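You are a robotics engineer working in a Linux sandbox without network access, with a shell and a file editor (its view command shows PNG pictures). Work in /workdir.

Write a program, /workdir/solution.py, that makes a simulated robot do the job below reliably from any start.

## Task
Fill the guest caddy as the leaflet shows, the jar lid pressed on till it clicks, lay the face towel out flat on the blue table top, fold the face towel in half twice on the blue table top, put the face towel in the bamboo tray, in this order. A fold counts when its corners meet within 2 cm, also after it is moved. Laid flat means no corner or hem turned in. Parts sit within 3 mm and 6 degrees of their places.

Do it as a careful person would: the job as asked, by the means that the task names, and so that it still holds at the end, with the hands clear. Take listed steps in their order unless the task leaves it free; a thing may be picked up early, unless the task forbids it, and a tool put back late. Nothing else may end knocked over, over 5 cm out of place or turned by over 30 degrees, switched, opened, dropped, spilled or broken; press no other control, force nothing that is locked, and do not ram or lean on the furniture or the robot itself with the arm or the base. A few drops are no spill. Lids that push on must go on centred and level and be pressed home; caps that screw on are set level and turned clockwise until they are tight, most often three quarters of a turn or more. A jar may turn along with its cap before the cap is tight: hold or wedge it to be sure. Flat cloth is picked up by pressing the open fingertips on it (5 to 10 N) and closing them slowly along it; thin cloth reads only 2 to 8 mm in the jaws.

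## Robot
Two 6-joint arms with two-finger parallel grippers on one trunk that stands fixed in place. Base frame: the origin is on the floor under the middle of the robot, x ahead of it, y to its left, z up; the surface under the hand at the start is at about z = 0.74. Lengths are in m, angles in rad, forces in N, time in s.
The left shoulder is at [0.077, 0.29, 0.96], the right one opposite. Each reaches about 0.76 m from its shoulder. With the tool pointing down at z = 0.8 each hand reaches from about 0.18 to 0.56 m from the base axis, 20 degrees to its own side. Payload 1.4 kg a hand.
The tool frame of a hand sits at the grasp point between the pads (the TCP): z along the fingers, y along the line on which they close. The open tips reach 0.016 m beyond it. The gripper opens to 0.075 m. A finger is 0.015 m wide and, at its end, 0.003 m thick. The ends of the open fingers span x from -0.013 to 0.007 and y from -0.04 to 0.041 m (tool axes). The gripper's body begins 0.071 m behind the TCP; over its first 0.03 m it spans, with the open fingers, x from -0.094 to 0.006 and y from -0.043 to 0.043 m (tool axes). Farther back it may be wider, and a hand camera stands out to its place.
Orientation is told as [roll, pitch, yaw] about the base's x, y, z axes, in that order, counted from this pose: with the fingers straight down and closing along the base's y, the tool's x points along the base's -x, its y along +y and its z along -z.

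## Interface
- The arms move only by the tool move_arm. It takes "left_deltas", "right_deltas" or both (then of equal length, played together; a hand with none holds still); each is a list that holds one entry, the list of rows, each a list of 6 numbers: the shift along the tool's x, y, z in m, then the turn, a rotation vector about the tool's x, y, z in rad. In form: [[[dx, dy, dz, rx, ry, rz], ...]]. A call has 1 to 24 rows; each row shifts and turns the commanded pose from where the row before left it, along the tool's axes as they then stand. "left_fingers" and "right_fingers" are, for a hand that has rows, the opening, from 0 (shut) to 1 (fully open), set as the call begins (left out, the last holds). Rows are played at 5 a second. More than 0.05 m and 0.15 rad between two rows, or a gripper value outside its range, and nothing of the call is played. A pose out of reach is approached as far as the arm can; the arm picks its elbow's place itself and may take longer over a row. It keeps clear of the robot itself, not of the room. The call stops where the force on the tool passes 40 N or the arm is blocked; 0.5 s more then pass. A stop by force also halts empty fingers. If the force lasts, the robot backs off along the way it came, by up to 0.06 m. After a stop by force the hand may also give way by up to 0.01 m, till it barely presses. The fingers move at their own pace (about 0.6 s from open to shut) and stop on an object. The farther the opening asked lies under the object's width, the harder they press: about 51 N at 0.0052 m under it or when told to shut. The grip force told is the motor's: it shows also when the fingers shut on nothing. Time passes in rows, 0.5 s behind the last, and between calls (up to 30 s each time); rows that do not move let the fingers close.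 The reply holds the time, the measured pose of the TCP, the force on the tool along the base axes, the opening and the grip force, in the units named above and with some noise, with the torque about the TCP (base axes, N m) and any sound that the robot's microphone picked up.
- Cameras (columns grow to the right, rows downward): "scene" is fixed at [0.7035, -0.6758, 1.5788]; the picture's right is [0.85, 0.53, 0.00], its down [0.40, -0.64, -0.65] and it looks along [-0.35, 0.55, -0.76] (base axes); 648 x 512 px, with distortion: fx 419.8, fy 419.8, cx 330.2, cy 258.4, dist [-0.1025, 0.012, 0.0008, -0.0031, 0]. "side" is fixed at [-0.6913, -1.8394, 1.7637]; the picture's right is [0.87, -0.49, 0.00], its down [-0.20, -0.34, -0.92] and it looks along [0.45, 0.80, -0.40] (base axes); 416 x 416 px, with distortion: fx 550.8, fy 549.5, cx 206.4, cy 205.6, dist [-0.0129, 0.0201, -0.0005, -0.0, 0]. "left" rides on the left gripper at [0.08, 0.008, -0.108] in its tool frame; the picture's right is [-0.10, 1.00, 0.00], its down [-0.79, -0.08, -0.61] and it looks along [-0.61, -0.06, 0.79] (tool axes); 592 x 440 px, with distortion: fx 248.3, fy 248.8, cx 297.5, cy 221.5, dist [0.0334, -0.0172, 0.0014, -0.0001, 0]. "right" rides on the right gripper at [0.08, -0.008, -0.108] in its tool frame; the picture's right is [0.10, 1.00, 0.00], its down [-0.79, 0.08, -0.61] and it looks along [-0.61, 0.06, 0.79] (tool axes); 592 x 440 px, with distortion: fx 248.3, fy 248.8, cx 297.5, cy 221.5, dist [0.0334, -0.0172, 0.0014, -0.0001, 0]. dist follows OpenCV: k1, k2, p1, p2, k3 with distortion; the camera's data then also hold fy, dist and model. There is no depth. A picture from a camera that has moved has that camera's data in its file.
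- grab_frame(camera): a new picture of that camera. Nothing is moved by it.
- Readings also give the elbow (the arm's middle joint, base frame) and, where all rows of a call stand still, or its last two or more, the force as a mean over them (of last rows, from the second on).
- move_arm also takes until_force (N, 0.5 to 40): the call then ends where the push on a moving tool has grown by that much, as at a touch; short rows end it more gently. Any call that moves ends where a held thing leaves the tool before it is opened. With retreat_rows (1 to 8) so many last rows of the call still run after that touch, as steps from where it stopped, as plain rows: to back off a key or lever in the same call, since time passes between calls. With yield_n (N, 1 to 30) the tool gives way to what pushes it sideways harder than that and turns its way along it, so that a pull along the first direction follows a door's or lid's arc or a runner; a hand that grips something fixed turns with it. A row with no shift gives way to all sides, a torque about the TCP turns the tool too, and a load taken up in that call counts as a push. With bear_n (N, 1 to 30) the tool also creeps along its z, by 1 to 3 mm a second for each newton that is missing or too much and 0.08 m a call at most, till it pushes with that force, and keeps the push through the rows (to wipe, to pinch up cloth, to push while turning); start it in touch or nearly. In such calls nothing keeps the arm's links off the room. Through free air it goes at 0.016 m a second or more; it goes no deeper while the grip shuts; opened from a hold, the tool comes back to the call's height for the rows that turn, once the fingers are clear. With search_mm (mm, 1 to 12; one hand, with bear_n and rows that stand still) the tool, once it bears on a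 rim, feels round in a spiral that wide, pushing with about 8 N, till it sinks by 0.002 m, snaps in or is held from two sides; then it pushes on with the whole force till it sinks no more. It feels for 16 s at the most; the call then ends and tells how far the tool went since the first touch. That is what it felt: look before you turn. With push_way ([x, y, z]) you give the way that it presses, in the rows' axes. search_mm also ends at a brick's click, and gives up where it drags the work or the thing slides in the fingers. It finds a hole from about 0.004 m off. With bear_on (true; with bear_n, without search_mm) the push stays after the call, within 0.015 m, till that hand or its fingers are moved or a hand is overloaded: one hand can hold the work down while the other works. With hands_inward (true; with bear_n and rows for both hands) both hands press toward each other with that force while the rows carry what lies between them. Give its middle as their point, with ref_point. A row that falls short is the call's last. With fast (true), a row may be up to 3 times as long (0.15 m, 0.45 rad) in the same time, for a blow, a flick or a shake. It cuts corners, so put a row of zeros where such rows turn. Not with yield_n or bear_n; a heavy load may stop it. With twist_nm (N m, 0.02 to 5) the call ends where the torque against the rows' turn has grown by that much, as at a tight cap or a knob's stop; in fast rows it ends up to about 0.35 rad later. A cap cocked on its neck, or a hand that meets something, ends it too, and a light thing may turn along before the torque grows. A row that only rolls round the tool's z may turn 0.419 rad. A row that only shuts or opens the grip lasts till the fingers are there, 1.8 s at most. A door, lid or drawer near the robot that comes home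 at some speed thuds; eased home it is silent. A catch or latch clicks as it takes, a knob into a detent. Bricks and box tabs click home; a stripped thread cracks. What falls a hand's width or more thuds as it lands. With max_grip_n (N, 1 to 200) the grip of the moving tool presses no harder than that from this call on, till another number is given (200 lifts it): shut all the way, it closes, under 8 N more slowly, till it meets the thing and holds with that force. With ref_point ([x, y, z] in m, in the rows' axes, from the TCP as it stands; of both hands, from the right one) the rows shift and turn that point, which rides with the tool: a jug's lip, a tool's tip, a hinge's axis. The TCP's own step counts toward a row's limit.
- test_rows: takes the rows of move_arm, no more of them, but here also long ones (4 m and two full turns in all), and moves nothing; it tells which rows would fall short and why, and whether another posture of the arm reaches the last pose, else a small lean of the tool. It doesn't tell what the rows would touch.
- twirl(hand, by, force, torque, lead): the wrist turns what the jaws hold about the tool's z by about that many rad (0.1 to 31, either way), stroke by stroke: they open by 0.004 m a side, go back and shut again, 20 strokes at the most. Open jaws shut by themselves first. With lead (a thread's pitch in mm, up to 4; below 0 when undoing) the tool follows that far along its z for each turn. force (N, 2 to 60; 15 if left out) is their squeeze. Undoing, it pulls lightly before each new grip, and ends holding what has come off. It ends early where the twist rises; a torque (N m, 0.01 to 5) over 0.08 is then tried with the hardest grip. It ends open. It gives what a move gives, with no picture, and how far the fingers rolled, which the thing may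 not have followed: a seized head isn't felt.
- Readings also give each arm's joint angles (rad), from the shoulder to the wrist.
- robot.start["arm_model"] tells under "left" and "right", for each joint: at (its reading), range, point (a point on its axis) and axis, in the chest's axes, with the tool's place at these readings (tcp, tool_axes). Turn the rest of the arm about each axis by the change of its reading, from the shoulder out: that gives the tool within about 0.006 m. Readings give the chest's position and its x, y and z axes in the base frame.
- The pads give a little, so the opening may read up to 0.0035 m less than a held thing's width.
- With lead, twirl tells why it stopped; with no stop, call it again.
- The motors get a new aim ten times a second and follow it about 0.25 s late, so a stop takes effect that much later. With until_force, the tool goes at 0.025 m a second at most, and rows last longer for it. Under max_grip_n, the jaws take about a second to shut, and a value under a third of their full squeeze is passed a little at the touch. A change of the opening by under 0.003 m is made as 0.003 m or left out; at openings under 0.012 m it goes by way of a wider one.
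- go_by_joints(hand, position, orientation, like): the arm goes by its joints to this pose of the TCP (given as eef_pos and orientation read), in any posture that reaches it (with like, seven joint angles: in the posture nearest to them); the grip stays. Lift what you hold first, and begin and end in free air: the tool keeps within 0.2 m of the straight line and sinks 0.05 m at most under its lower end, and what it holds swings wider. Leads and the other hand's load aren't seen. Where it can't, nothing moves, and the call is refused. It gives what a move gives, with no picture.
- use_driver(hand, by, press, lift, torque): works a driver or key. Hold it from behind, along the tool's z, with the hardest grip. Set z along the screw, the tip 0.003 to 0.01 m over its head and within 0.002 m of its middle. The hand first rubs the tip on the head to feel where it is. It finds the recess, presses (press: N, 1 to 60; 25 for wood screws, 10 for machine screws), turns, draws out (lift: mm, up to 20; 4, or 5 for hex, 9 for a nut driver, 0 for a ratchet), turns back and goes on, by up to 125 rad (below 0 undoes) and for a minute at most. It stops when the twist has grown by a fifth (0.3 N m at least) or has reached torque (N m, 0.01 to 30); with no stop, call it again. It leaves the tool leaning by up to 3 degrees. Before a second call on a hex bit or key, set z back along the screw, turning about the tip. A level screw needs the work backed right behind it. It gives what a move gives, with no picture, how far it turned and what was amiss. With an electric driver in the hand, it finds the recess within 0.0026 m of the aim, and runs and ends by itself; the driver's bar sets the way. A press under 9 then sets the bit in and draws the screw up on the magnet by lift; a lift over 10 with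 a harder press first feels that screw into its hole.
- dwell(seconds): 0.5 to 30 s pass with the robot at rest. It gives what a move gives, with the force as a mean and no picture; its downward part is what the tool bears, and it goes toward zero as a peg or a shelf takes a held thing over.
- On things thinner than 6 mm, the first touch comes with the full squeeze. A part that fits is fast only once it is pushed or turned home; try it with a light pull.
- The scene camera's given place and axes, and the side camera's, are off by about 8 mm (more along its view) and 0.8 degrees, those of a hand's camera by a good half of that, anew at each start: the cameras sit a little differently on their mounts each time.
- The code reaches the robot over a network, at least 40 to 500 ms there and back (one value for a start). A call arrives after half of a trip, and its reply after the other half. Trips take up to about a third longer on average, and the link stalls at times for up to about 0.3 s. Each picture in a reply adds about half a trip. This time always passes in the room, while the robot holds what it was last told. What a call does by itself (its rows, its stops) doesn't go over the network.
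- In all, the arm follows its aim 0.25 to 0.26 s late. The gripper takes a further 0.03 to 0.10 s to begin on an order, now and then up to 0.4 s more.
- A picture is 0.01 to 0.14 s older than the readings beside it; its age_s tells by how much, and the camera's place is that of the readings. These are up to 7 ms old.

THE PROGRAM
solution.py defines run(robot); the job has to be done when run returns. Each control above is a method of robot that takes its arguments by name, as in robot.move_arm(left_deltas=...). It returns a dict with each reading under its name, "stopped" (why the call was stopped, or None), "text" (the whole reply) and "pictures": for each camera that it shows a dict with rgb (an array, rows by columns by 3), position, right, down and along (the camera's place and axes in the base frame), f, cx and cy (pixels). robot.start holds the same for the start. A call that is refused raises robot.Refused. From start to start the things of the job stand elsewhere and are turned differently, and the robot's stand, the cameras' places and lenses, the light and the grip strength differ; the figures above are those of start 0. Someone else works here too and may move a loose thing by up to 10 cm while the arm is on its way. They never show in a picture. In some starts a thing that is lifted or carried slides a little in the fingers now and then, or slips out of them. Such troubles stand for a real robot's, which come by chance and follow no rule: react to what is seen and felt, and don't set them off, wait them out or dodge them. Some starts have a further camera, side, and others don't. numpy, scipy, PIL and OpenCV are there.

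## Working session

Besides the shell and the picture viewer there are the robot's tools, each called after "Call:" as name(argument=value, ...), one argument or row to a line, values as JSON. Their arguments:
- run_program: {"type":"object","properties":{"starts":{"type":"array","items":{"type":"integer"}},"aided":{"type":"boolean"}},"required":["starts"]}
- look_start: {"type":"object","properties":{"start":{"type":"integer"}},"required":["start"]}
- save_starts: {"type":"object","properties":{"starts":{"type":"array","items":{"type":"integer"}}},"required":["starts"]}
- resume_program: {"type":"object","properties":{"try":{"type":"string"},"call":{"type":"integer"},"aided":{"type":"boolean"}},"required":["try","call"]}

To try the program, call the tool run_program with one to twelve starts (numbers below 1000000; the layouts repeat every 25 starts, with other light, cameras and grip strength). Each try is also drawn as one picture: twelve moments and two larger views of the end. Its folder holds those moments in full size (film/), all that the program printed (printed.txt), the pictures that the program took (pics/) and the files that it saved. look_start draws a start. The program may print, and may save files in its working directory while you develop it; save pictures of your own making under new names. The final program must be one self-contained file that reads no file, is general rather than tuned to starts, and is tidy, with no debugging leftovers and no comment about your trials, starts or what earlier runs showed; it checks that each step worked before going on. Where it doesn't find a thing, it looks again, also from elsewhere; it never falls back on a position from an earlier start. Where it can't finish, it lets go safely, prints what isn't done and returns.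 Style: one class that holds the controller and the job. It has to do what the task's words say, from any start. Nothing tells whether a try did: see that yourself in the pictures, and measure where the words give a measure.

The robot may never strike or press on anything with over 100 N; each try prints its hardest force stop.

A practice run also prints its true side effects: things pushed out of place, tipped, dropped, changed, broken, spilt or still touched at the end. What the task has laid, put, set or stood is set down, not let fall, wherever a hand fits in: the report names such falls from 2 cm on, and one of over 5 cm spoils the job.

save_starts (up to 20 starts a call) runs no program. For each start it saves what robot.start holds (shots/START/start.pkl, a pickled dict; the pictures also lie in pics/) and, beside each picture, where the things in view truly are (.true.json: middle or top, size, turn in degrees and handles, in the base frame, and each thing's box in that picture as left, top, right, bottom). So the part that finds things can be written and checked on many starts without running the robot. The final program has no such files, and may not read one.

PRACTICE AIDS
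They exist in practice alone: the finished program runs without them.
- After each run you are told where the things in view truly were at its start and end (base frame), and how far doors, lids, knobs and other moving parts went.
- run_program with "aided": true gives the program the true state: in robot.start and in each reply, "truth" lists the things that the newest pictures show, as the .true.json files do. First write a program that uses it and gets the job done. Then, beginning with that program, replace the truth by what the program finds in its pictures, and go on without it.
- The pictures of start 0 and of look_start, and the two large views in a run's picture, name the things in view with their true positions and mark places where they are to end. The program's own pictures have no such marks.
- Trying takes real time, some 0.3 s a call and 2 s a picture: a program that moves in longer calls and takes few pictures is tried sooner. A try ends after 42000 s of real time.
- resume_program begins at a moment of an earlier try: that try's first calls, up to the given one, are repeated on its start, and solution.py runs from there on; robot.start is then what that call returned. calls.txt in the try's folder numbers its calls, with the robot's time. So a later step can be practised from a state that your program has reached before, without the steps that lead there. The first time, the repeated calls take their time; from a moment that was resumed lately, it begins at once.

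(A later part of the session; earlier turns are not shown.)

```bash
cd /workdir; cat src/70_towel.py
```

```text
    # ------------------------------------------------------------------------ handling cloth

    def see_towel(self, points, z=CLOTH):
        """The towel's whole outline, from as many places as that takes; it is expected at points."""
        views, cloth = [], None
        for hand in ("right", "left") * 3:
            wider = points + 0.02 * unit(points - points.mean(0))
            self.park(OTHER[hand])
            self.travel({hand: self.vantage(hand, np.insert(wider, 2, TABLE, 1))}, OPENING)
            views.append(self.look(hand))
            cloth = cloth_outline(views, z)
            if cloth is None:
                points = self.towel_place() + [0.03, 0.15 * (len(views) % 3 - 1)]
            elif cloth.seen.mean() < 0.985:
                beyond = cloth.points[~cloth.seen][::5]
                points = np.vstack([beyond + 0.02 * unit(beyond - cloth.middle), cloth.points[::60]])
            elif len(views) < 2 and all(neat_corners(cloth, n) is None for n in range(3)):
                points = cloth.points[::20]
            else:
                break
        if cloth is None:
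            raise Trouble("cannot find the towel")
        low, high = cloth.points.min(0), cloth.points.max(0)
        self.heap = solid(at((low + high) / 2, TABLE), np.eye(3), (*(high - low) / 2, 0.04))
        return cloth

    def towel_place(self):
        """Corners of the freest square for the flat towel: near left, near right, far right and
        far left."""
        solids, best = self.solids(), (-np.inf, None)
        columns = [Record(**{**vars(box), "half": box.half + 0.1 * UP}) for box in solids]
        square = TOWEL / 2 * np.array([[-1, 1], [-1, -1], [1, -1], [1, 1]])
        sheet = block(square[1:3, 0] + [0.0, DRAG / 2], square[2:, 1], (0.0, 0.0), 0.02)
        shoulders = np.array([self.arms[hand].points[0, :2] for hand in HANDS + HANDS[::-1]])
        edge = self.table_front or self.things["tray"].p[0] - SHAPES["tray"].size[0]
        front = max(edge + 0.01, STAND.half[0] + 0.03)
        wanted = [0.025 if box is self.leaflet else 0.02 + 1.3 * box.half[2] for box in solids]
        for x, y, yaw in product(front + np.arange(0.15, 0.24, 0.005), np.arange(-0.3, 0.15, 0.007),
                                 (0.0, -0.1, 0.1, -0.2)):
            corners = square @ yawed(yaw)[:2, :2].T + [x, y]
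            far = norm(corners - shoulders).max()
            near = corners[:, 0].min()
            value = min(near - front, 0.022) + 0.15 * min(near, 0.28) - 0.4 * max(far - 0.62, 0.0) \
                - 0.01 * far - 0.04 * abs(yaw)
            if value > best[0]:
                room = gaps(sheet @ yawed(yaw).T + [x, y, CLOTH], columns)
                value -= (0.4 * np.maximum(wanted - room, 0) + 2 * np.maximum(0.008 - room, 0)).sum()
                best = max(best, (value, corners), key=lambda option: option[0])
        return best[1]

    def tip(self, hand):
        p, axes = self.pose(hand)
        return p + axes @ TIP

    def attitude(self, hand):
        """Yaw, pitch and roll of a hand."""
        p, axes = self.pose(hand)
        yaw, roll, back = Rotation.from_matrix(axes @ DOWN).as_euler("ZXY")
        return np.array([self.facing(hand, p, yaw), -back, roll])

    def facing(self, hand, p, yaw):
        """The same yaw, counted within half a turn of the arm's bearing."""
        return self.bearing(hand, p) + wrap(yaw - self.bearing(hand, p))

    def spot(self, hand, corners, tip, yaw, roll=0.0, opening=PINCH, pitches=PITCHES, but=()):
        """The fingers' ends at a place by some corners, the hand as upright as can be; or None."""
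        yaw = self.facing(hand, tip, yaw)
        for pitch in sorted(pitches, key=abs):
            if self.room(hand, tip_at(tip, tool_axes(yaw, pitch, roll)), opening, 0.04,
                         self.solids(*but)) > 0.006:
                return Record(corners=[Record(**vars(corner)) for corner in corners], tip=tip,
                              attitude=np.array([yaw, pitch, roll]),
                              cost=abs(pitch) + 0.1 * abs(yaw - self.bearing(hand, tip)))
        return None

    def aloft(self, hand, tips, attitudes):
        """Poses with the fingers' ends at the tips, leaning where the arm needs it."""
        def pose(i, lean):
            across = turned_left(unit(tips[i][:2] - self.arms[hand].points[0, :2]))
            return tip_at(tips[i], rot(-lean * at(across, 0.0)) @ tool_axes(*attitudes[i]))

        def least_lean(i):
            leans = sorted(np.arange(-0.6, 1.5, 0.1), key=abs)
            for solids in (self.solids("tray"), []):
                for lean in leans:
                    if self.room(hand, pose(i, lean), 0.01, 0.0, solids) > 0.005:
                        return lean
            return 0.0

        leans = np.array([least_lean(i) for i in range(len(tips))])
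        slope = 0.1 * np.abs(np.arange(len(tips))[:, None] - np.arange(len(tips)))
        leans = np.maximum((leans - slope).max(1), 0.0) + np.minimum((leans + slope).min(1), 0.0)
        return [pose(i, lean) for i, lean in enumerate(leans)]

    def carry(self, lines, attitudes, step, **options):
        """Takes the fingers' ends along lines of as many points, in step with each other, while
        each hand turns evenly to an attitude."""
        lines = {hand: np.array([self.tip(hand), *line]) for hand, line in lines.items()}
        turns = {hand: (self.attitude(hand), attitudes[hand]) for hand in lines}
        run = np.cumsum([0.0, *np.max([norm(np.diff(line, axis=0)) for line in lines.values()], 0)])
        count = max(run[-1] / step, *(norm(last - first) / 0.12 for first, last in turns.values()))
        shares = np.linspace(0.0, 1.0, int(count) + 2)[1:]
        stop = self.move({hand: self.aloft(
            hand, np.column_stack([np.interp(shares * run[-1], run, values) for values in line.T]),
            turns[hand][0] + np.outer(shares, turns[hand][1] - turns[hand][0]))
            for hand, line in lines.items()}, step=0.07, **options)
        if stop:
            raise Trouble(stop)

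    def sight(self, spots, finder, opening=PINCH):
        """Looks at the spots' corners from just above, and moves the spots along with them."""
        for _ in range(2):
            self.travel({hand: self.aloft(
                hand, [at(np.mean([c.xy + INSET * c.inward for c in spot.corners], 0), CLOTH + 0.055)],
                [spot.attitude * [1, 1, 0]])[0] for hand, spot in spots.items()}, opening)
            moved = 0.0
            for hand, spot in spots.items():
                view = self.look(hand)
                for corner in spot.corners:
                    shift = finder(view, corner) - corner.xy
                    corner.xy, moved = corner.xy + shift, max(moved, norm(shift))
                    spot.tip = spot.tip + at(shift / len(spot.corners), 0.0)
            if moved < 0.015:
                break

    def press_on(self, poses, opening, force, over):
        """Sets open fingers down at poses, from a well found place so high over them."""
        self.move({hand: [raised(pose, 0.04), raised(pose, over)] for hand, pose in poses.items()},
                  step=0.02, fingers=dict.fromkeys(poses, opening))
        for hand, pose in poses.items():
            self.settle(hand, raised(pose, over), 0.0015, 2)
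        stop = self.move({hand: [pose] for hand, pose in poses.items()}, step=0.008, press=force,
                         rest=1)
        if stop:
            raise Trouble(stop)

    def holds_cloth(self, hand, layers=1):
        return SQUEEZED[layers] < self.reading[hand + "_opening"] < 0.02

    def pinch(self, spots, finder=near_corner, tries=3, opening=PINCH):
        """Presses the open fingers on the cloth and shuts them; after a miss, farther in."""
        for _ in range(tries):
            self.sight(spots, finder, opening)
            poses = {hand: pose_of(spot) for hand, spot in spots.items()}
            self.press_on(poses, opening, 6.0, 0.03)
            self.grip(dict.fromkeys(spots, 0.0), max_grip_n=50.0)
            self.move({hand: [raised(pose, 0.015)] for hand, pose in poses.items()}, step=0.01)
            spots = {hand: spot for hand, spot in spots.items() if not self.holds_cloth(hand)}
            if not spots:
                return
            self.withdraw(spots)
            for spot in spots.values():
                spot.tip = spot.tip + at(0.006 * np.mean([c.inward for c in spot.corners], 0), 0.0)
        raise Trouble("missed the towel")

    def scoop(self, spot, inward, layers, opening, depth):
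        """The right hand takes all layers at an edge: the hand leans, and its lower finger slides
        along the table and so deep under the edge as the fingers shut.  Gives the way from the
        spot's corner to the fingers."""
        hand, thickness = "right", LAYER * layers
        self.sight({hand: spot}, partial(square_corner, z=TABLE + thickness / 2 + 0.002), OPENING)
        p, axes = pose_of(spot)
        upper = np.sign(spot.attitude[2]) * axes[:, 1]
        self.press_on({hand: (p + at(-0.007 * inward, 0.0) + opening / 2 * upper, axes)},
                      opening, 7.0, thickness + 0.004)
        shut = p + at(depth * inward, 0.8 * thickness - 0.002) + 0.002 * upper
        q = reach(self.true_arm(hand), shut, axes)[0]
        way = q + self.give(hand, q, -7.0 * UP) - self.aims[hand]
        stop = self.play({hand: self.aims[hand] + np.outer(np.linspace(0.2, 1.0, 5), way)},
                         {hand: 0.0}, max_grip_n=50.0)
        if stop or not self.holds_cloth(hand, layers):
            self.let_slip({hand: -depth * inward}, 0.8 * opening)
            raise Trouble(stop or "missed a layer of the towel")
        return self.tip(hand)[:2] - spot.corners[0].xy

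    def edge_spot(self, corner, inward, along, far, roll, opening):
        """Where the right hand begins to scoop an edge, so far along it from a corner."""
        spot = self.spot("right", [Record(xy=corner, inward=unit(inward + along))],
                         at(corner + far * along, TABLE), heading(np.sign(roll) * inward) - np.pi / 2,
                         roll, opening, but=["tray"])
        if spot is None:
            raise Trouble("no way to take the towel's edge")
        self.park("left")
        return spot

    def let_slip(self, outwards, opening=0.03):
        """Opens the fingers a little and draws them off the cloth, so far outwards and then up."""
        self.grip(dict.fromkeys(outwards, opening), rows=2)
        self.carry({hand: [self.tip(hand) + at(share * way, rise)
                           for share, rise in ((0.45, 0.003), (1.0, 0.015), (1.3, 0.06))]
                    for hand, way in outwards.items()},
                   {hand: self.attitude(hand) for hand in outwards}, 0.009)

    def withdraw(self, hands):
        """Opens the fingers and lifts the hands clear of the cloth."""
        self.grip(dict.fromkeys(hands, PINCH), rows=2)
        self.move({hand: [self.lifted(hand, self.pose(hand), 0.84)] for hand in hands}, step=0.02)

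    def put_cloth_down(self, square, ends=HANDS):
        """Draws out over the square what still hangs from the hands, and lets go of it; ends
        tells which hand goes to the near left corner and which to the near right."""
        hanging = [hand for hand in HANDS if self.holds_cloth(hand) and self.tip(hand)[2] > TABLE + 0.04]
        lines, ahead = {}, unit(square[3] - square[0])
        for hand, corner in zip(ends, corners_of(square)):
            # Cloth that hangs from one corner is drawn on the slant, which squares one of its hems.
            way, most = (ahead, 0.24) if len(hanging) > 1 else (1.13 * corner.inward - 0.2 * ahead, 0.34)
            xy, z = corner.xy + 0.04 * corner.inward, self.tip(hand)[2]
            far = next((far for far in np.arange(min(z - TABLE, most), 0.0, -0.02)
                        if norm(xy + far * way - self.arms[hand].points[0, :2]) < 0.68), 0.0)
            lines[hand] = [at(xy + far * way, z), at(xy, TABLE + 0.02)]
        with suppress(Trouble):
            if hanging:
                self.carry({hand: lines[hand] for hand in hanging},
                           {hand: self.attitude(hand) * [1, 0, 0] for hand in hanging}, 0.02)
        with suppress(Trouble):
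            self.withdraw(HANDS)

    # ------------------------------------------------------------------------ spreading the towel

    def take_spot(self, hand, corner, twist, inset=INSET, but=()):
        return self.spot(hand, [corner], at(corner.xy + inset * corner.inward, CLOTH),
                         heading(corner.inward) + SIDE[hand] * twist, but=but)

    def put_spot(self, hand, corner, twist):
        """Where a hand that took a corner with this twist has it just above its place."""
        yaw = heading(corner.inward) + SIDE[hand] * twist
        shutting = yawed(yaw)[:2, 1]
        across = np.sign(shutting @ corner.inward) * shutting
        tip = at(corner.xy + (INSET + 0.003) * corner.inward + BITE * across, TABLE + 0.015)
        spot = self.spot(hand, [corner], tip, yaw, opening=0.025)
        return spot and Record(**vars(spot), outward=-0.018 * across)

    def pair(self, options):
        """The cheapest of each hand's options that keep the arms apart on their way; or None."""
        shares = np.linspace(0.0, 1.0, 4)
        for plan in sorted((dict(zip(options, choice)) for choice in product(*options.values())),
                           key=plan_cost):
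            takes, puts = ([getattr(plan[hand], end) for hand in HANDS] for end in ("take", "put"))
            lines = swung([spot.tip for spot in takes], [spot.tip for spot in puts], shares)
            if all(self.apart({hand: tip_at(at(line[i], CLOTH), tool_axes(
                    *take.attitude + share * (put.attitude - take.attitude)))
                    for hand, line, take, put in zip(HANDS, lines, takes, puts)}, PINCH) > 0.02
                   for i, share in enumerate(shares)):
                return plan
        return None

    def plan_lay(self, hem, square):
        """How the hands take a hem and lay it along the near side of the square; or None.  With
        its ends the other way round, the towel is turned over."""
        plans = []
        for over in (0, 1):
            options = {hand: [] for hand in HANDS}
            for hand, end, goal in zip(HANDS, np.roll(hem.ends, over), corners_of(square)):
                for twist, cost in TWISTS.items():
                    take = self.take_spot(hand, end, twist + over * np.pi / 2)
                    put = take and self.put_spot(hand, goal, twist)
                    if put:
                        cost *= max(1.0, end.turn / 1.6)
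                        options[hand].append(Record(take=take, put=put,
                                                    cost=cost + take.cost + put.cost + 0.3 * over))
            plans.append(self.pair(options))
        return min(filter(None, plans), key=plan_cost, default=None)

    def best_lay(self, cloth, square):
        """The plan for the surest hem that needs little turning and was not tried in vain; or None."""
        best = (6.0, None)
        for hem in hems(cloth)[:8]:
            a, b = (end.xy for end in hem.ends)
            again = sum(norm((a + b) / 2 - middle) < 0.04 for middle in self.hems_tried)
            doubt = hem.doubt + again * (0.3 if cloth.area > 0.9 * TOWEL ** 2 else 1.2) \
                + 0.4 * abs(wrap(heading(b - a) - heading(square[1] - square[0])))
            plan = doubt < best[0] - 0.3 and self.plan_lay(hem, square)
            if plan and doubt + 0.4 * plan_cost(plan) < best[0]:
                best = doubt + 0.4 * plan_cost(plan), plan
        return best[1]

    def lay(self, plan, square):
        """Lifts the towel by a hem till it hangs, and draws it out on the table towards the robot."""
        takes, puts = ({hand: getattr(plan[hand], end) for hand in HANDS} for end in ("take", "put"))
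        ahead = unit(square[3] - square[0])
        lengths = {hand: (square[3] - puts[hand].tip[:2]) @ ahead for hand in HANDS}

        def over(hand, far, height):
            return at(puts[hand].tip[:2] + far * ahead, TABLE + height)

        beyond = next((far for far in np.arange(DRAG + 0.025, 0.02, -0.01) if all(
            norm((over(hand, lengths[hand] + far, 0.0) - self.arms[hand].points[0])[:2]) < 0.695
            for hand in HANDS)), 0.02)
        self.pinch(takes)
        lines = swung([self.tip(hand) for hand in HANDS], [over(hand, 0.12, 0.0) for hand in HANDS],
                      (0.0, 0.3, 0.65, 1.0))
        tops = {hand: np.array([(self.bearing(hand, over(hand, 0.3, 0.0)) + 2 * put.attitude[0]) / 3,
                                0.0, 0.0]) for hand, put in puts.items()}
        self.carry({hand: [*map(at, line, TABLE + np.array([0.06, 0.11, 0.15, 0.19])),
                           over(hand, 0.2, 0.33), over(hand, lengths[hand] + beyond, 0.31)]
                    for hand, line in zip(HANDS, lines)}, tops, 0.025, rest=6)
        self.carry({hand: [over(hand, *station) for station in (
            (length + beyond, length + 0.025), (length + beyond - 0.005, length + 0.01),
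            (length + beyond - 0.105, length - 0.035), (0.05, 0.04), (0.02, 0.02), (0.0, 0.015))]
            for hand, length in lengths.items()}, {hand: puts[hand].attitude for hand in HANDS}, 0.02)
        self.let_slip({hand: put.outward for hand, put in puts.items()})

    def tug(self, corners, square, height, end=None):
        """Lifts the towel so high by the first of the corners that a hand can take, and draws it
        to an end of the square's near side, by default that hand's own."""
        for corner in corners:
            hands = sorted(HANDS, key=lambda hand: norm(self.arms[hand].points[0, :2] - corner.xy))
            for hand, twist in product(hands, TWISTS):
                take = self.take_spot(hand, corner, twist, INSET + 0.004, ["tray"])
                if take:
                    self.park(OTHER[hand])
                    self.pinch({hand: take})
                    xy, middle = self.tip(hand)[:2], square.mean(0)
                    yaw = self.bearing(hand, middle) if height > 0.1 else take.attitude[0]
                    self.carry({hand: [at(xy + share * height * (middle - xy), TABLE + rise * height)
                                       for share, rise in ((0.8, 0.4), (2.0, 1.0))]},
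                               {hand: np.array([yaw, 0.0, 0.0])}, 0.025)
                    return self.put_cloth_down(square, HANDS[::1 if end in (None, hand) else -1])
        raise Trouble("no way to take the towel")

    def spread_out(self, cloth, square):
        """One step towards a flat towel: lays it out by a hem, draws in a hem that is too far off,
        or shakes other corners out."""
        plan = self.best_lay(cloth, square)
        if plan:
            self.hems_tried.append(np.mean([plan[hand].take.corners[0].xy for hand in HANDS], 0))
            self.lay(plan, square)
            self.hems_tried.append(square[:2].mean(0))
            return
        self.hems_tried, self.tugs = [], self.tugs + 1
        near = [hem for hem in hems(cloth)[:2] if hem.doubt < 2.5
                and unit(hem.ends[1].xy - hem.ends[0].xy) @ unit(square[1] - square[0]) > 0.5]
        if near and self.tugs % 3:
            hand, corner = max(zip(HANDS, near[0].ends),
                               key=lambda end: norm(self.arms[end[0]].points[0, :2] - end[1].xy))
            self.tug([corner], square, 0.05, hand)
        else:
            corners = sorted(cloth_corners(cloth), key=lambda corner: corner.doubt)
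            corners += [Record(xy=xy, inward=unit(cloth.middle - xy)) for xy in cloth.points[::120]]
            self.tug(np.roll(corners, -(self.tugs // 2 % 4)), square, 0.36)

    # ------------------------------------------------------------------------ folding the towel

    def crease_place(self, square):
        """The middle of the first crease and the way from there to the hems: close to the tray,
        and turned where the right hand needs that to get round the left end."""
        rim = self.things["tray"].p[1] + SHAPES["tray"].size[1]
        ahead = yawed(np.clip(2.5 * (rim + 0.34), 0.0, 0.3))[:2, 0]
        corner = [max(square[:2, 0].min(), STAND.half[0] + 0.15) + TOWEL * ahead[1],
                  max(rim + 0.035 - 0.075 * ahead[1], -0.36)]
        return corner + TOWEL / 2 * turned_left(ahead), ahead

    def fold_once(self, flat, square, opening=0.036, aside=0.015):
        """Both hands lift the towel by the middles of its sides and lay it down doubled, its
        crease towards the robot.  Gives the corners where it is to be expected."""
        corners, spots = corners_of(flat), {}
        away = unit(flat[2:].sum(0) - flat[:2].sum(0))
        for hand, ends in zip(HANDS, ([0, 3], [1, 2])):
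            inward = -SIDE[hand] * turned_left(away)
            spots[hand] = self.spot(hand, [corners[i] for i in ends],
                                    at(flat[ends].mean(0) + 0.025 * inward, CLOTH), heading(inward),
                                    pitches=(0.3, 0.45, 0.6, 0.7))
        if not all(spots.values()):
            raise Trouble("no way to take the towel's sides")
        self.pinch(spots, square_corner, 1, opening)
        self.check_ridge(spots, away)
        span = norm(self.tip("left") - self.tip("right"))
        crease, ahead = self.crease_place(square)
        left = turned_left(ahead)

        def along(*stations):
            return {hand: [at(crease + (SIDE[hand] * span / 2 + share * aside) * left + far * ahead,
                              TABLE + height) for far, share, height in stations] for hand in HANDS}

        def leaning(roll):
            return {hand: np.array([heading(ahead) - SIDE[hand] * np.pi / 2, spot.attitude[1],
                                    SIDE[hand] * roll]) for hand, spot in spots.items()}

        lines = swung([self.tip(hand) for hand in HANDS],
                      [line[0] for line in along((0.18, 1.0, 0.0)).values()], (0.0, 0.0, 0.3, 0.65, 1.0))
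        self.carry({hand: [*map(at, line, TABLE + np.array([0.06, 0.15, 0.165, 0.165, 0.165]))]
                    for hand, line in zip(HANDS, lines)}, leaning(0.2), 0.015, rest=6)
        self.carry(along((0.17, 1.0, 0.138), (0.118, 1.0, 0.1)), leaning(0.55), 0.012)
        self.carry(along((0.058, 1.0, 0.045), (0.03, 0.7, 0.024), (0.005, 0.0, 0.016)), leaning(0.7), 0.012)
        self.let_slip({hand: -0.025 * ahead + SIDE[hand] * 0.012 * left for hand in HANDS})
        return crease + TOWEL / 2 * np.array([left, -left, ahead - left, ahead + left])

    def check_ridge(self, spots, away):
        """Sees that each hand has drawn in one even ridge, and no pleat beside it."""
        for hand, spot in spots.items():
            view = self.look(hand)
            near, far = (square_corner(view, Record(xy=corner.xy + drawn * away, inward=corner.inward))
                         for corner, drawn in zip(spot.corners, (0.02, -0.02)))
            drawn = (spot.corners[1].xy - spot.corners[0].xy - far + near) @ away
            self.ridge(hand, drawn)

    def ridge(self, hand, drawn):
        if not 0.025 < drawn < 0.052 or self.reading[hand + "_opening"] > 0.0065:
            raise Trouble("the towel is pleated between the fingers")

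    def fold_again(self, half, square, opening=0.036, roll=0.33, depth=0.03, far=0.06, inside=0.009,
                   height=0.095, put_roll=0.85, low=0.02):
        """The right hand turns the left half of the doubled towel over onto the right half."""
        hand, left = "right", unit(half[[0, 3]].sum(0) - half[1:3].sum(0))
        ahead = -turned_left(left)
        spot = self.edge_spot(half[3], -left, -ahead, far, -roll, opening)
        beside = (self.scoop(spot, -left, 2, opening, depth) @ ahead - 0.004) * ahead
        goal, start = Record(xy=half[2], inward=unit(left - ahead)), self.tip(hand)

        def arc(shares):
            end = at(goal.xy + beside + inside * left, TABLE + low)
            return [start + share * (end - start) + height * np.sin(np.pi * share) * UP
                    for share in shares]

        def leaning(roll):
            return {hand: np.array([*spot.attitude[:2], roll])}

        put_roll = next((roll for roll in np.arange(put_roll, 0.35, -0.1) if self.room(
            hand, tip_at(arc([1.0])[0], tool_axes(*leaning(roll)[hand])), 0.024, 0.0,
            self.solids()) > 0.003), 0.35)
        self.carry({hand: arc(np.linspace(0.05, 0.5, 10))}, leaning(0.25), 0.015)
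        goal.xy = square_corner(self.look(hand), goal, CLOTH + 0.003)
        self.carry({hand: arc(np.linspace(0.55, 1.0, 10))}, leaning(put_roll), 0.012)
        self.let_slip({hand: -0.028 * left}, 0.024)
        return goal.xy + TOWEL / 2 * np.array([left - ahead, -ahead, 0 * ahead, left])

    def put_in_tray(self, quarter, square, far=0.055, put_roll=0.5, opening=0.052, roll=0.45, depth=0.026):
        """Lifts the folded towel by its open side and draws it out in the tray."""
        hand, left = "right", unit(quarter[[0, 3]].sum(0) - quarter[1:3].sum(0))
        self.travel({hand: self.lifted(hand, (self.things["tray"].p + [-0.07, 0.0, 0.22],
                                              tool_axes(0.0, 0.1)), 0.0)}, OPENING)
        if "tray" not in self.look(hand).landmarks:
            del self.things["tray"]
            self.find(["tray"], [hand])
        spot = self.edge_spot(quarter[2], left, turned_left(left), far, roll, opening)
        beside = self.scoop(spot, left, 4, opening, depth) @ turned_left(left)
        tip, tray = self.tip(hand), self.things["tray"]
        self.carry({hand: [tip + at(far * left, height) for far, height in
                           ((0.02, 0.06), (0.07, 0.14), (0.09, 0.18))]},
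                   {hand: spot.attitude * [1, 1, 0.5]}, 0.015)
        ahead = yawed(wrap(heading(tray.axes[:, 0]), np.pi / 2))[:2, 0]
        start = tray.p[:2] - (norm(quarter[2] - quarter[1]) / 2 - beside) * turned_left(ahead)

        def lead(stations, roll, step, **options):
            self.carry({hand: [at(start + far * ahead, TABLE + height) for far, height in stations]},
                       {hand: np.array([heading(ahead) - np.pi / 2, spot.attitude[1], roll])}, step,
                       **options)

        lead([(0.085, 0.19)], 0.3, 0.02, rest=3)
        lead([(0.085, 0.16), (0.055, 0.115), (-0.005, 0.06), (-0.035, 0.035), (-0.052, 0.027)],
             put_roll, 0.012)
        self.let_slip({hand: -0.024 * ahead})
        return tray.p[:2] + ring(0.1, 0.1, 0.0, 0.0, 4)[:, :2]

    def in_tray(self, cloth):
        tray = self.things["tray"]
        return np.abs((cloth.points - tray.p[:2]) @ tray.axes[:2, :2]).max() < 0.108

    def do_towel(self):
        """Goes on from the farthest state that the towel shows, of those that it was brought to."""
        steps = (self.fold_once, self.fold_again, self.put_in_tray)
        square = self.towel_place()
        points, brought, spoilt = square + [0.04, 0.0], 0, 0
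        for _ in range(30):
            try:
                cloth = self.see_towel(points, CLOTH + (0.0, 0.003, 0.008, 0.012)[brought])
                points, slack = cloth.points[::20], 0.004 * spoilt
                if brought == 3 and self.in_tray(cloth):
                    if spoilt > 3 or neat_corners(cloth, 2, slack + 0.008) is not None:
                        return
                for folds in range(min(brought, 2), -1, -1):
                    corners = neat_corners(cloth, folds, slack * bool(folds))
                    if corners is not None and not self.in_tray(cloth):
                        brought, self.hems_tried = folds + 1, []
                        points = steps[folds](corners, square)
                        break
                else:
                    spoilt, brought, square = spoilt + bool(brought), 0, self.towel_place()
                    points = square
                    self.spread_out(cloth, square)
            except Trouble as trouble:
                print("Towel:", trouble)
                self.put_cloth_down(square)
        raise Trouble("the towel is not folded and in the tray")
```

```bash
cd /workdir; cat src/35_cloth.py src/37_body.py
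```

```text
# ---------------------------------------------------------------------------- cloth

TOWEL = 0.295           # length of a hem
CLOTH = TABLE + 0.004   # level of a single layer
LAYER = 0.006           # how much each layer adds where the cloth lies loosely
PINCH = 0.042           # opening of the fingers as they come down on cloth
INSET = 0.017           # how far inside a corner they come down
BITE = 0.017            # how much cloth the inner finger draws in as they shut across an edge
DRAG = 0.06             # how far the towel is dragged as it is laid, which unrolls its far hem
SQUEEZED = {1: 0.0018, 2: 0.0031, 4: 0.0065}   # least opening of jaws that hold so many layers
# Turns of a hand from the way that leads into a corner, each with its cost.  The fingers shut
# square to a hem, since on the slant the weave gives; best across the hem that is lifted.
TWISTS = {-0.8: 0.0, 2.35: 0.1, 0.8: 1.2, -2.35: 1.3}
# After no, one and two folds: the towel's sides, by how much they may be too short and too long,
# and how far its outline may stray from them.
FOLDED = [((TOWEL, TOWEL), 0.012, 0.03, 0.012), ((TOWEL, 0.147), 0.015, 0.02, 0.016),
          ((0.15, 0.15), 0.02, 0.025, 0.02)]
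PLAN = np.moveaxis(np.mgrid[0.08:0.9:0.001, -0.7:0.5:0.001], 0, -1)


def plan_map(views, images, z):
    """The views' images laid on the level z and blended, and where any view shows that level."""
    coarse = np.dstack([PLAN[2::5, 2::5], np.full_like(PLAN[2::5, 2::5, 0], z)])
    total, weight = np.zeros((2,) + PLAN.shape[:2], np.float32)
    for view, image in zip(views, images):
        pixels, far = (cv2.resize(values.astype(np.float32), PLAN.shape[1::-1])
                       for values in (project(view, coarse), norm(coarse - view.place)))
        shown = 1 - cv2.dilate(view.own, np.ones((7, 7), np.uint8)).astype(np.float32)
        shown[:2] = shown[-2:] = shown[:, :2] = shown[:, -2:] = 0.0
        trust = sample(shown, pixels) / far ** 8
        total += trust * sample(image.astype(np.float32), pixels)
        weight += trust
    return total / np.maximum(weight, 1e-6), weight > 0


def straight_edge(before, after):
    """The ends of the longest straight line at which one map gives way to the other along x."""
    change = cv2.blur(np.roll(before, 5, 0) * np.roll(after, -5, 0), (3, 5))[:, ::4]
    points = PLAN[:, ::4][(change > 0.4) & (change == maximum_filter1d(change, 15, 0))]
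    best = points[:0]
    for yaw in np.arange(-0.6, 0.6, 0.01):
        across = points @ yawed(yaw)[:2, 0]
        counts, limits = np.histogram(across, np.arange(-0.3, 1.2, 0.004))
        mine = points[np.abs(across - limits[np.argmax(counts[1:] + counts[:-1]) + 1]) < 0.005]
        best = max(best, mine, key=len)
    if len(best) < 25:
        return None
    middle, way = line_through(best[np.argsort(best[:, 1])])
    return middle + np.percentile((best - middle) @ way, [2, 98])[:, None] * way


def cloth_outline(views, z=CLOTH):
    """The towel's outline on the table, anticlockwise and a point a millimetre, or None.

    It holds what all views agree on, which leaves out cloth that only stands in the line of
    sight.  seen tells for each point whether the views show what lies beyond it.
    """
    share, known = np.ones(PLAN.shape[:2], np.float32), np.zeros(PLAN.shape[:2], bool)
    for view in views:
        near = cv2.dilate(colour_mask(view, ["towel"]), np.ones((5, 5), np.uint8)) > 0.5
        yellow, shown = plan_map([view], [np.clip(-view.blue / 0.9, 0, 1) * near], z)
        share, known = np.where(shown, np.minimum(share, yellow), share), known | shown
    mask = cv2.GaussianBlur(share * known, (0, 0), 1.0) > 0.5
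    mask = cv2.morphologyEx(mask.astype(np.uint8), cv2.MORPH_OPEN, np.ones((3, 3), np.uint8))
    contours = cv2.findContours(mask, cv2.RETR_EXTERNAL, cv2.CHAIN_APPROX_NONE)[0]
    contour = max(contours, key=cv2.contourArea, default=None)
    if contour is None or cv2.contourArea(contour) < 1500:
        return None
    points = PLAN[0, 0] + 0.001 * gaussian_filter1d(contour[:, 0, ::-1].astype(float), 1.5, axis=0,
                                                    mode="wrap")
    area = cv2.contourArea(points.astype(np.float32), oriented=True)
    points = resampled(points if area > 0 else points[::-1], 0.001)[0]
    known = cv2.erode(known.astype(np.uint8), np.ones((9, 9), np.uint8))
    i, j = np.round((points - PLAN[0, 0]) / 0.001).astype(int).T
    return Record(points=points, seen=known[i, j] > 0, area=abs(area), middle=points.mean(0))


def line_through(points):
    """A point on the line that fits the points best, and its way from the first to the last."""
    middle = points.mean(0)
    way = np.linalg.svd(points - middle, full_matrices=False)[2][0]
    return middle, way * np.sign(way @ (points[-1] - points[0]))


def crossing(line, other):
    (p, way), (q, other_way) = line, other
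    normal = turned_left(other_way)
    return p + way * ((q - p) @ normal) / (way @ normal)


def bends(cloth, arm=18):
    """How far the outline turns to the left at each point, judged over arm millimetres."""
    ahead = np.roll(cloth.points, -arm, 0) - cloth.points
    behind = cloth.points - np.roll(cloth.points, arm, 0)
    return np.arctan2((turned_left(behind) * ahead).sum(1), (behind * ahead).sum(1))


def cloth_corners(cloth):
    """The outline's sharp corners in their order, each with the way that leads into the cloth
    and a doubt that it is a true corner which lies flat and alone."""
    turn, wide, corners = bends(cloth), bends(cloth, 45), []
    for i in np.flatnonzero((turn > 0.7) & (turn == maximum_filter1d(turn, 31, mode="wrap"))):
        around = np.arange(i - 30, i + 31) % len(turn)
        if cloth.seen[around[18:-18]].all():
            points = cloth.points[around]
            inward = unit(unit(points[0] - points[30]) + unit(points[-1] - points[30]))
            doubt = 2 * max(0.0, 1.2 - turn[i], turn[i] - 2.0) + 2 * max(0.0, 1.3 - wide[i])
            corners.append(Record(index=i, xy=points[30], inward=inward, doubt=doubt, turn=turn[i]))
    return corners


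def hems(cloth):
    """Pairs of corners that may be the ends of a hem, in the outline's order, the likeliest first."""
    corners, turn, found = cloth_corners(cloth), bends(cloth), []
    for a, b in permutations(corners, 2):
        between = np.arange(a.index, a.index + (b.index - a.index) % len(turn)) % len(turn)
        inner, short = turn[between[20:-20]], TOWEL - 0.001 * len(between)
        if abs(short) < 0.07:
            doubt = (a.doubt + b.doubt + abs(short) / 0.025
                     + 2 * max(0.0, inner.max() - 0.6) + 3 * max(0.0, -inner.min() - 0.3))
            found.append(Record(ends=(a, b), doubt=doubt))
    return sorted(found, key=lambda hem: hem.doubt)


def near_corner(view, corner):
    """A sharp corner of a single layer, as a near view shows it."""
    cloth = cloth_outline([view])
    if cloth is not None:
        misfit, xy = min(((norm(c.xy - corner.xy) + 0.015 * (c.doubt + norm(c.inward - corner.inward)),
                           tuple(c.xy)) for c in cloth_corners(cloth)), default=(np.inf, None))
        if misfit < 0.055:
            return np.array(xy)
        if norm(cloth.points - corner.xy).min() < 0.012:
            return corner.xy
    raise Trouble("the towel is not where it was seen")


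def square_corner(view, corner, z=CLOTH):
    """Where the outermost edges of all layers would meet at a corner, as a near view shows it."""
    cloth, xy = cloth_outline([view], z), corner.xy
    sides = unit(corner.inward + np.outer([1.0, -1.0], turned_left(corner.inward)))
    for window in (0.08, 0.06, 0.05):
        local = np.empty((0, 2)) if cloth is None else (cloth.points[cloth.seen] - xy) @ sides.T
        local = local[(np.abs(local) < window).all(1)]
        if len(local) < 50:
            raise Trouble("the towel is not where it was seen")
        xy = xy + np.percentile(local, 8, axis=0) @ sides
    return xy


def quadrangle(cloth):
    """The four straight sides that fit the outline: their corners in order, and for each corner
    how far the cloth stays away from it; misfit is how far the outline strays from the sides."""
    points = cloth.points
    corners = cv2.boxPoints(cv2.minAreaRect((points * 1000).astype(np.float32))) / 1000.0
    corners = corners[np.argsort([heading(corner - cloth.middle) for corner in corners])]
    for _ in range(3):
        ways = np.roll(corners, -1, 0) - corners
        along = ((points[:, None] - corners) * ways).sum(-1) / norm(ways) ** 2
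        off = np.abs(((points[:, None] - corners) * turned_left(unit(ways))).sum(-1))
        sides = []
        for i in range(4):
            mine = (off.argmin(1) == i) & (np.abs(along[:, i] - 0.5) < 0.42) & cloth.seen
            if mine.sum() < 30:
                return None
            sides.append(line_through(points[mine]))
        corners = np.array([crossing(sides[i - 1], sides[i]) for i in range(4)])
    corners = np.roll(corners, -np.argmin(corners @ [1.0, -1.0]), 0)
    return Record(corners=corners, sides=norm(np.roll(corners, -1, 0) - corners),
                  missing=norm(points[:, None] - corners).min(0),
                  misfit=off.min(1)[cloth.seen].max())


def corners_of(points):
    """The corners of a rectangle, each with the way that halves its angle."""
    inward = unit(unit(np.roll(points, 1, 0) - points) + unit(np.roll(points, -1, 0) - points))
    return [Record(xy=xy, inward=way, turn=np.pi / 2) for xy, way in zip(points, inward)]


def neat_corners(cloth, folds, slack=0.0):
    """The corners, from near left by way of near right, of a towel that lies flat or is neatly
    folded so many times; else None."""
    shape, (sides, short, long, stray) = quadrangle(cloth), FOLDED[folds]
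    if (shape is None or cloth.seen.mean() < 0.9 or shape.misfit > stray + slack
            or shape.missing.max() > 1.2 * stray + slack):
        return None
    extra = shape.sides - np.tile(sides, 2)
    return shape.corners if -short - slack < extra.min() and extra.max() < long + slack else None


def swung(first, last, shares):
    """The two ends of a hem on their way from one place to another, at shares of that way."""
    (a, b), (c, d), shares = np.array(first)[:, :2], np.array(last)[:, :2], np.array(shares)
    angles = heading(b - a) + shares * wrap(heading(d - c) - heading(b - a))
    lengths = norm(b - a) + shares * (norm(d - c) - norm(b - a))
    half = (lengths / 2 * np.array([np.cos(angles), np.sin(angles)])).T
    middles = (a + b + np.outer(shares, c + d - a - b)) / 2
    return middles - half, middles + half


# ---------------------------------------------------------------------------- keeping clear

TIP = np.array([0.001, 0.0, 0.016])   # middle of the fingers' ends, in the tool frame
PAD = np.array([-0.002, 0.0, 0.016])  # where the pads take a part, at their ends


def block(x, y, z, step=0.018):
    """Points all over a box, given by its ranges."""
    lines = [np.linspace(low, high, int((high - low) / step) + 2) for low, high in (x, y, z)]
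    return np.array(list(product(*lines)))


HAND_BODY = np.vstack([
    block((-0.094, 0.007), (-0.046, 0.046), (-0.1, -0.06)),
    block((-0.076, -0.012), (-0.032, 0.032), (-0.22, -0.1), 0.03),
    block((-0.022, 0.022), (-0.03, 0.03), (-0.025, 0.0), 0.015) @ rot([0.0, 0.66, 0.0])
    + [0.08, 0.0, -0.108],
    block((0.0, 0.055), (-0.012, 0.012), (-0.145, -0.115))])
# Cuts through a finger: z, how far its front stands out along -x, and its thickness.
FINGER_CUTS = [(0.016, 0.006, 0.003), (0.008, 0.014, 0.0045), (-0.004, 0.026, 0.007),
               (-0.014, 0.037, 0.011), (-0.024, 0.048, 0.015), (-0.035, 0.062, 0.025),
               (-0.045, 0.075, 0.035), (-0.06, 0.094, 0.035)]
FINGER = np.vstack([block((-front, 0.008), (0.0, thick), (z, z), 0.01)
                    for z, front, thick in FINGER_CUTS])


def hand_points(p, axes, opening):
    finger = FINGER + [0.0, opening / 2, 0.0]
    return np.vstack([HAND_BODY, finger, finger * [1, -1, 1]]) @ axes.T + p


def hand_mask(view, opening):
    """Where the view's own hand hides the room."""
    canvas, level = np.zeros_like(view.dark), FINGER[:, 2]
    pieces = [FINGER[(level <= low[0]) & (level >= high[0])] + [0.0, opening / 2, 0.0]
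              for low, high in zip(FINGER_CUTS, FINGER_CUTS[1:])]
    draw_bodies(canvas, view, pieces + [piece * [1, -1, 1] for piece in pieces]
                + [block((-0.094, 0.007), (-0.075, 0.075), (-0.1, -0.06), 0.2)],
                view.tcp, view.tool)
    thick = cv2.morphologyEx(view.dark, cv2.MORPH_OPEN, np.ones((25, 25), np.uint8))
    thick[:len(thick) // 2] = 0
    return (cv2.dilate(canvas, np.ones((13, 13), np.uint8)) & view.dark
            | cv2.erode(canvas, np.ones((9, 9), np.uint8)) | thick)


def solid(p, axes, size, corner=0.0):
    """A box with rounded upright edges; p is the middle of its foot, size as for a shape."""
    return Record(middle=p + axes[:, 2] * size[2] / 2, axes=axes, corner=corner,
                  half=np.array([size[0] - corner, size[1] - corner, size[2] / 2]))


def solid_of(name, thing):
    size = SHAPES[name].size
    return solid(thing.p, thing.axes, size, 0.0 if SHAPES[name].period else size[0])


def gaps(points, solids):
    """The least distance from the points to each of the solids; below zero inside it."""
    least = []
    for box in solids:
        out = np.abs((points - box.middle) @ box.axes) - box.half
        aside = norm(np.maximum(out[:, :2], 0)) + np.minimum(out[:, :2].max(1), 0) - box.corner
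        out = np.column_stack([aside, out[:, 2]])
        least.append((norm(np.maximum(out, 0)) + np.minimum(out.max(1), 0)).min())
    return np.array(least or [np.inf])


def body_gap(arm, q, opening):
    """The gap between a hand and the robot's stand, its trunk and its own upper arm."""
    p, axes, joints, _ = forward(arm, q)
    upper = resampled(np.vstack([joints[0] - 0.05 * UP, joints[:3]]), 0.02, closed=False)[0]
    return min(cdist(HAND_BODY @ axes.T + p, upper).min() - 0.055,
               gaps(hand_points(p, axes, opening), [STAND, TRUNK]).min())


def arms_gap(arms, angles, opening):
    """The gap between the two arms at these joint angles."""
    balls = []
    for hand in HANDS:
        p, axes, joints, _ = forward(arms[hand], angles[hand])
        links, points = resampled(joints[1:], 0.025, closed=False)[0], hand_points(p, axes, opening)
        balls.append((np.vstack([links, points]),
                      np.repeat([0.057, 0.01], [len(links), len(points)])))
    (left, left_radii), (right, right_radii) = balls
    return (cdist(left, right) - left_radii[:, None] - right_radii).min()


STAND = solid(np.array([0.0, 0.0, 0.77]), np.eye(3), (0.166, 0.465, 0.102))
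TOP = solid(np.array([0.5, 0.0, TABLE - 0.1]), np.eye(3), (0.5, 1.0, 0.1))
TRUNK = solid(np.array([0.0, 0.0, 0.81]), np.eye(3), (0.065, 0.065, 0.8))


def leaflet_solid(ends, table):
    """The leaflet, which leans back from a lower edge of which this much was seen.  It may go on
    from either end, to its full width or as far as the map does not show bare table."""
    length, way = norm(ends[1] - ends[0]), unit(ends[1] - ends[0])
    more = np.arange(0.0, max(0.42 - length, 0.0) + 0.005, 0.005)[:, None]
    for i, outward in enumerate((-way, way)):
        x, y = ((ends[i] + more * outward - 0.02 * turned_left(way) - PLAN[0, 0]) / 0.001).T
        bare = map_coordinates(cv2.blur(table, (15, 15)), [x, y], order=0) > 0.6
        ends[i] += more[np.argmax(bare) if bare.any() else -1] * outward
    axes = yawed(heading(way) - np.pi / 2) @ rot([0.0, 0.63, 0.0])
    return solid(at(ends.mean(0), TABLE) + 0.03 * axes[:, 0], axes,
                 (0.03, norm(ends[1] - ends[0]) / 2 + 0.005, 0.33))


def tip_at(tip, axes):
    """The pose that puts the fingers' ends at a place."""
    return tip - axes @ TIP, axes


def raised(pose, height):
    return pose[0] + height * UP, pose[1]


def pose_of(spot):
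    return tip_at(spot.tip, tool_axes(*spot.attitude))


def plan_cost(plan):
    return sum(option.cost for option in plan.values())
```

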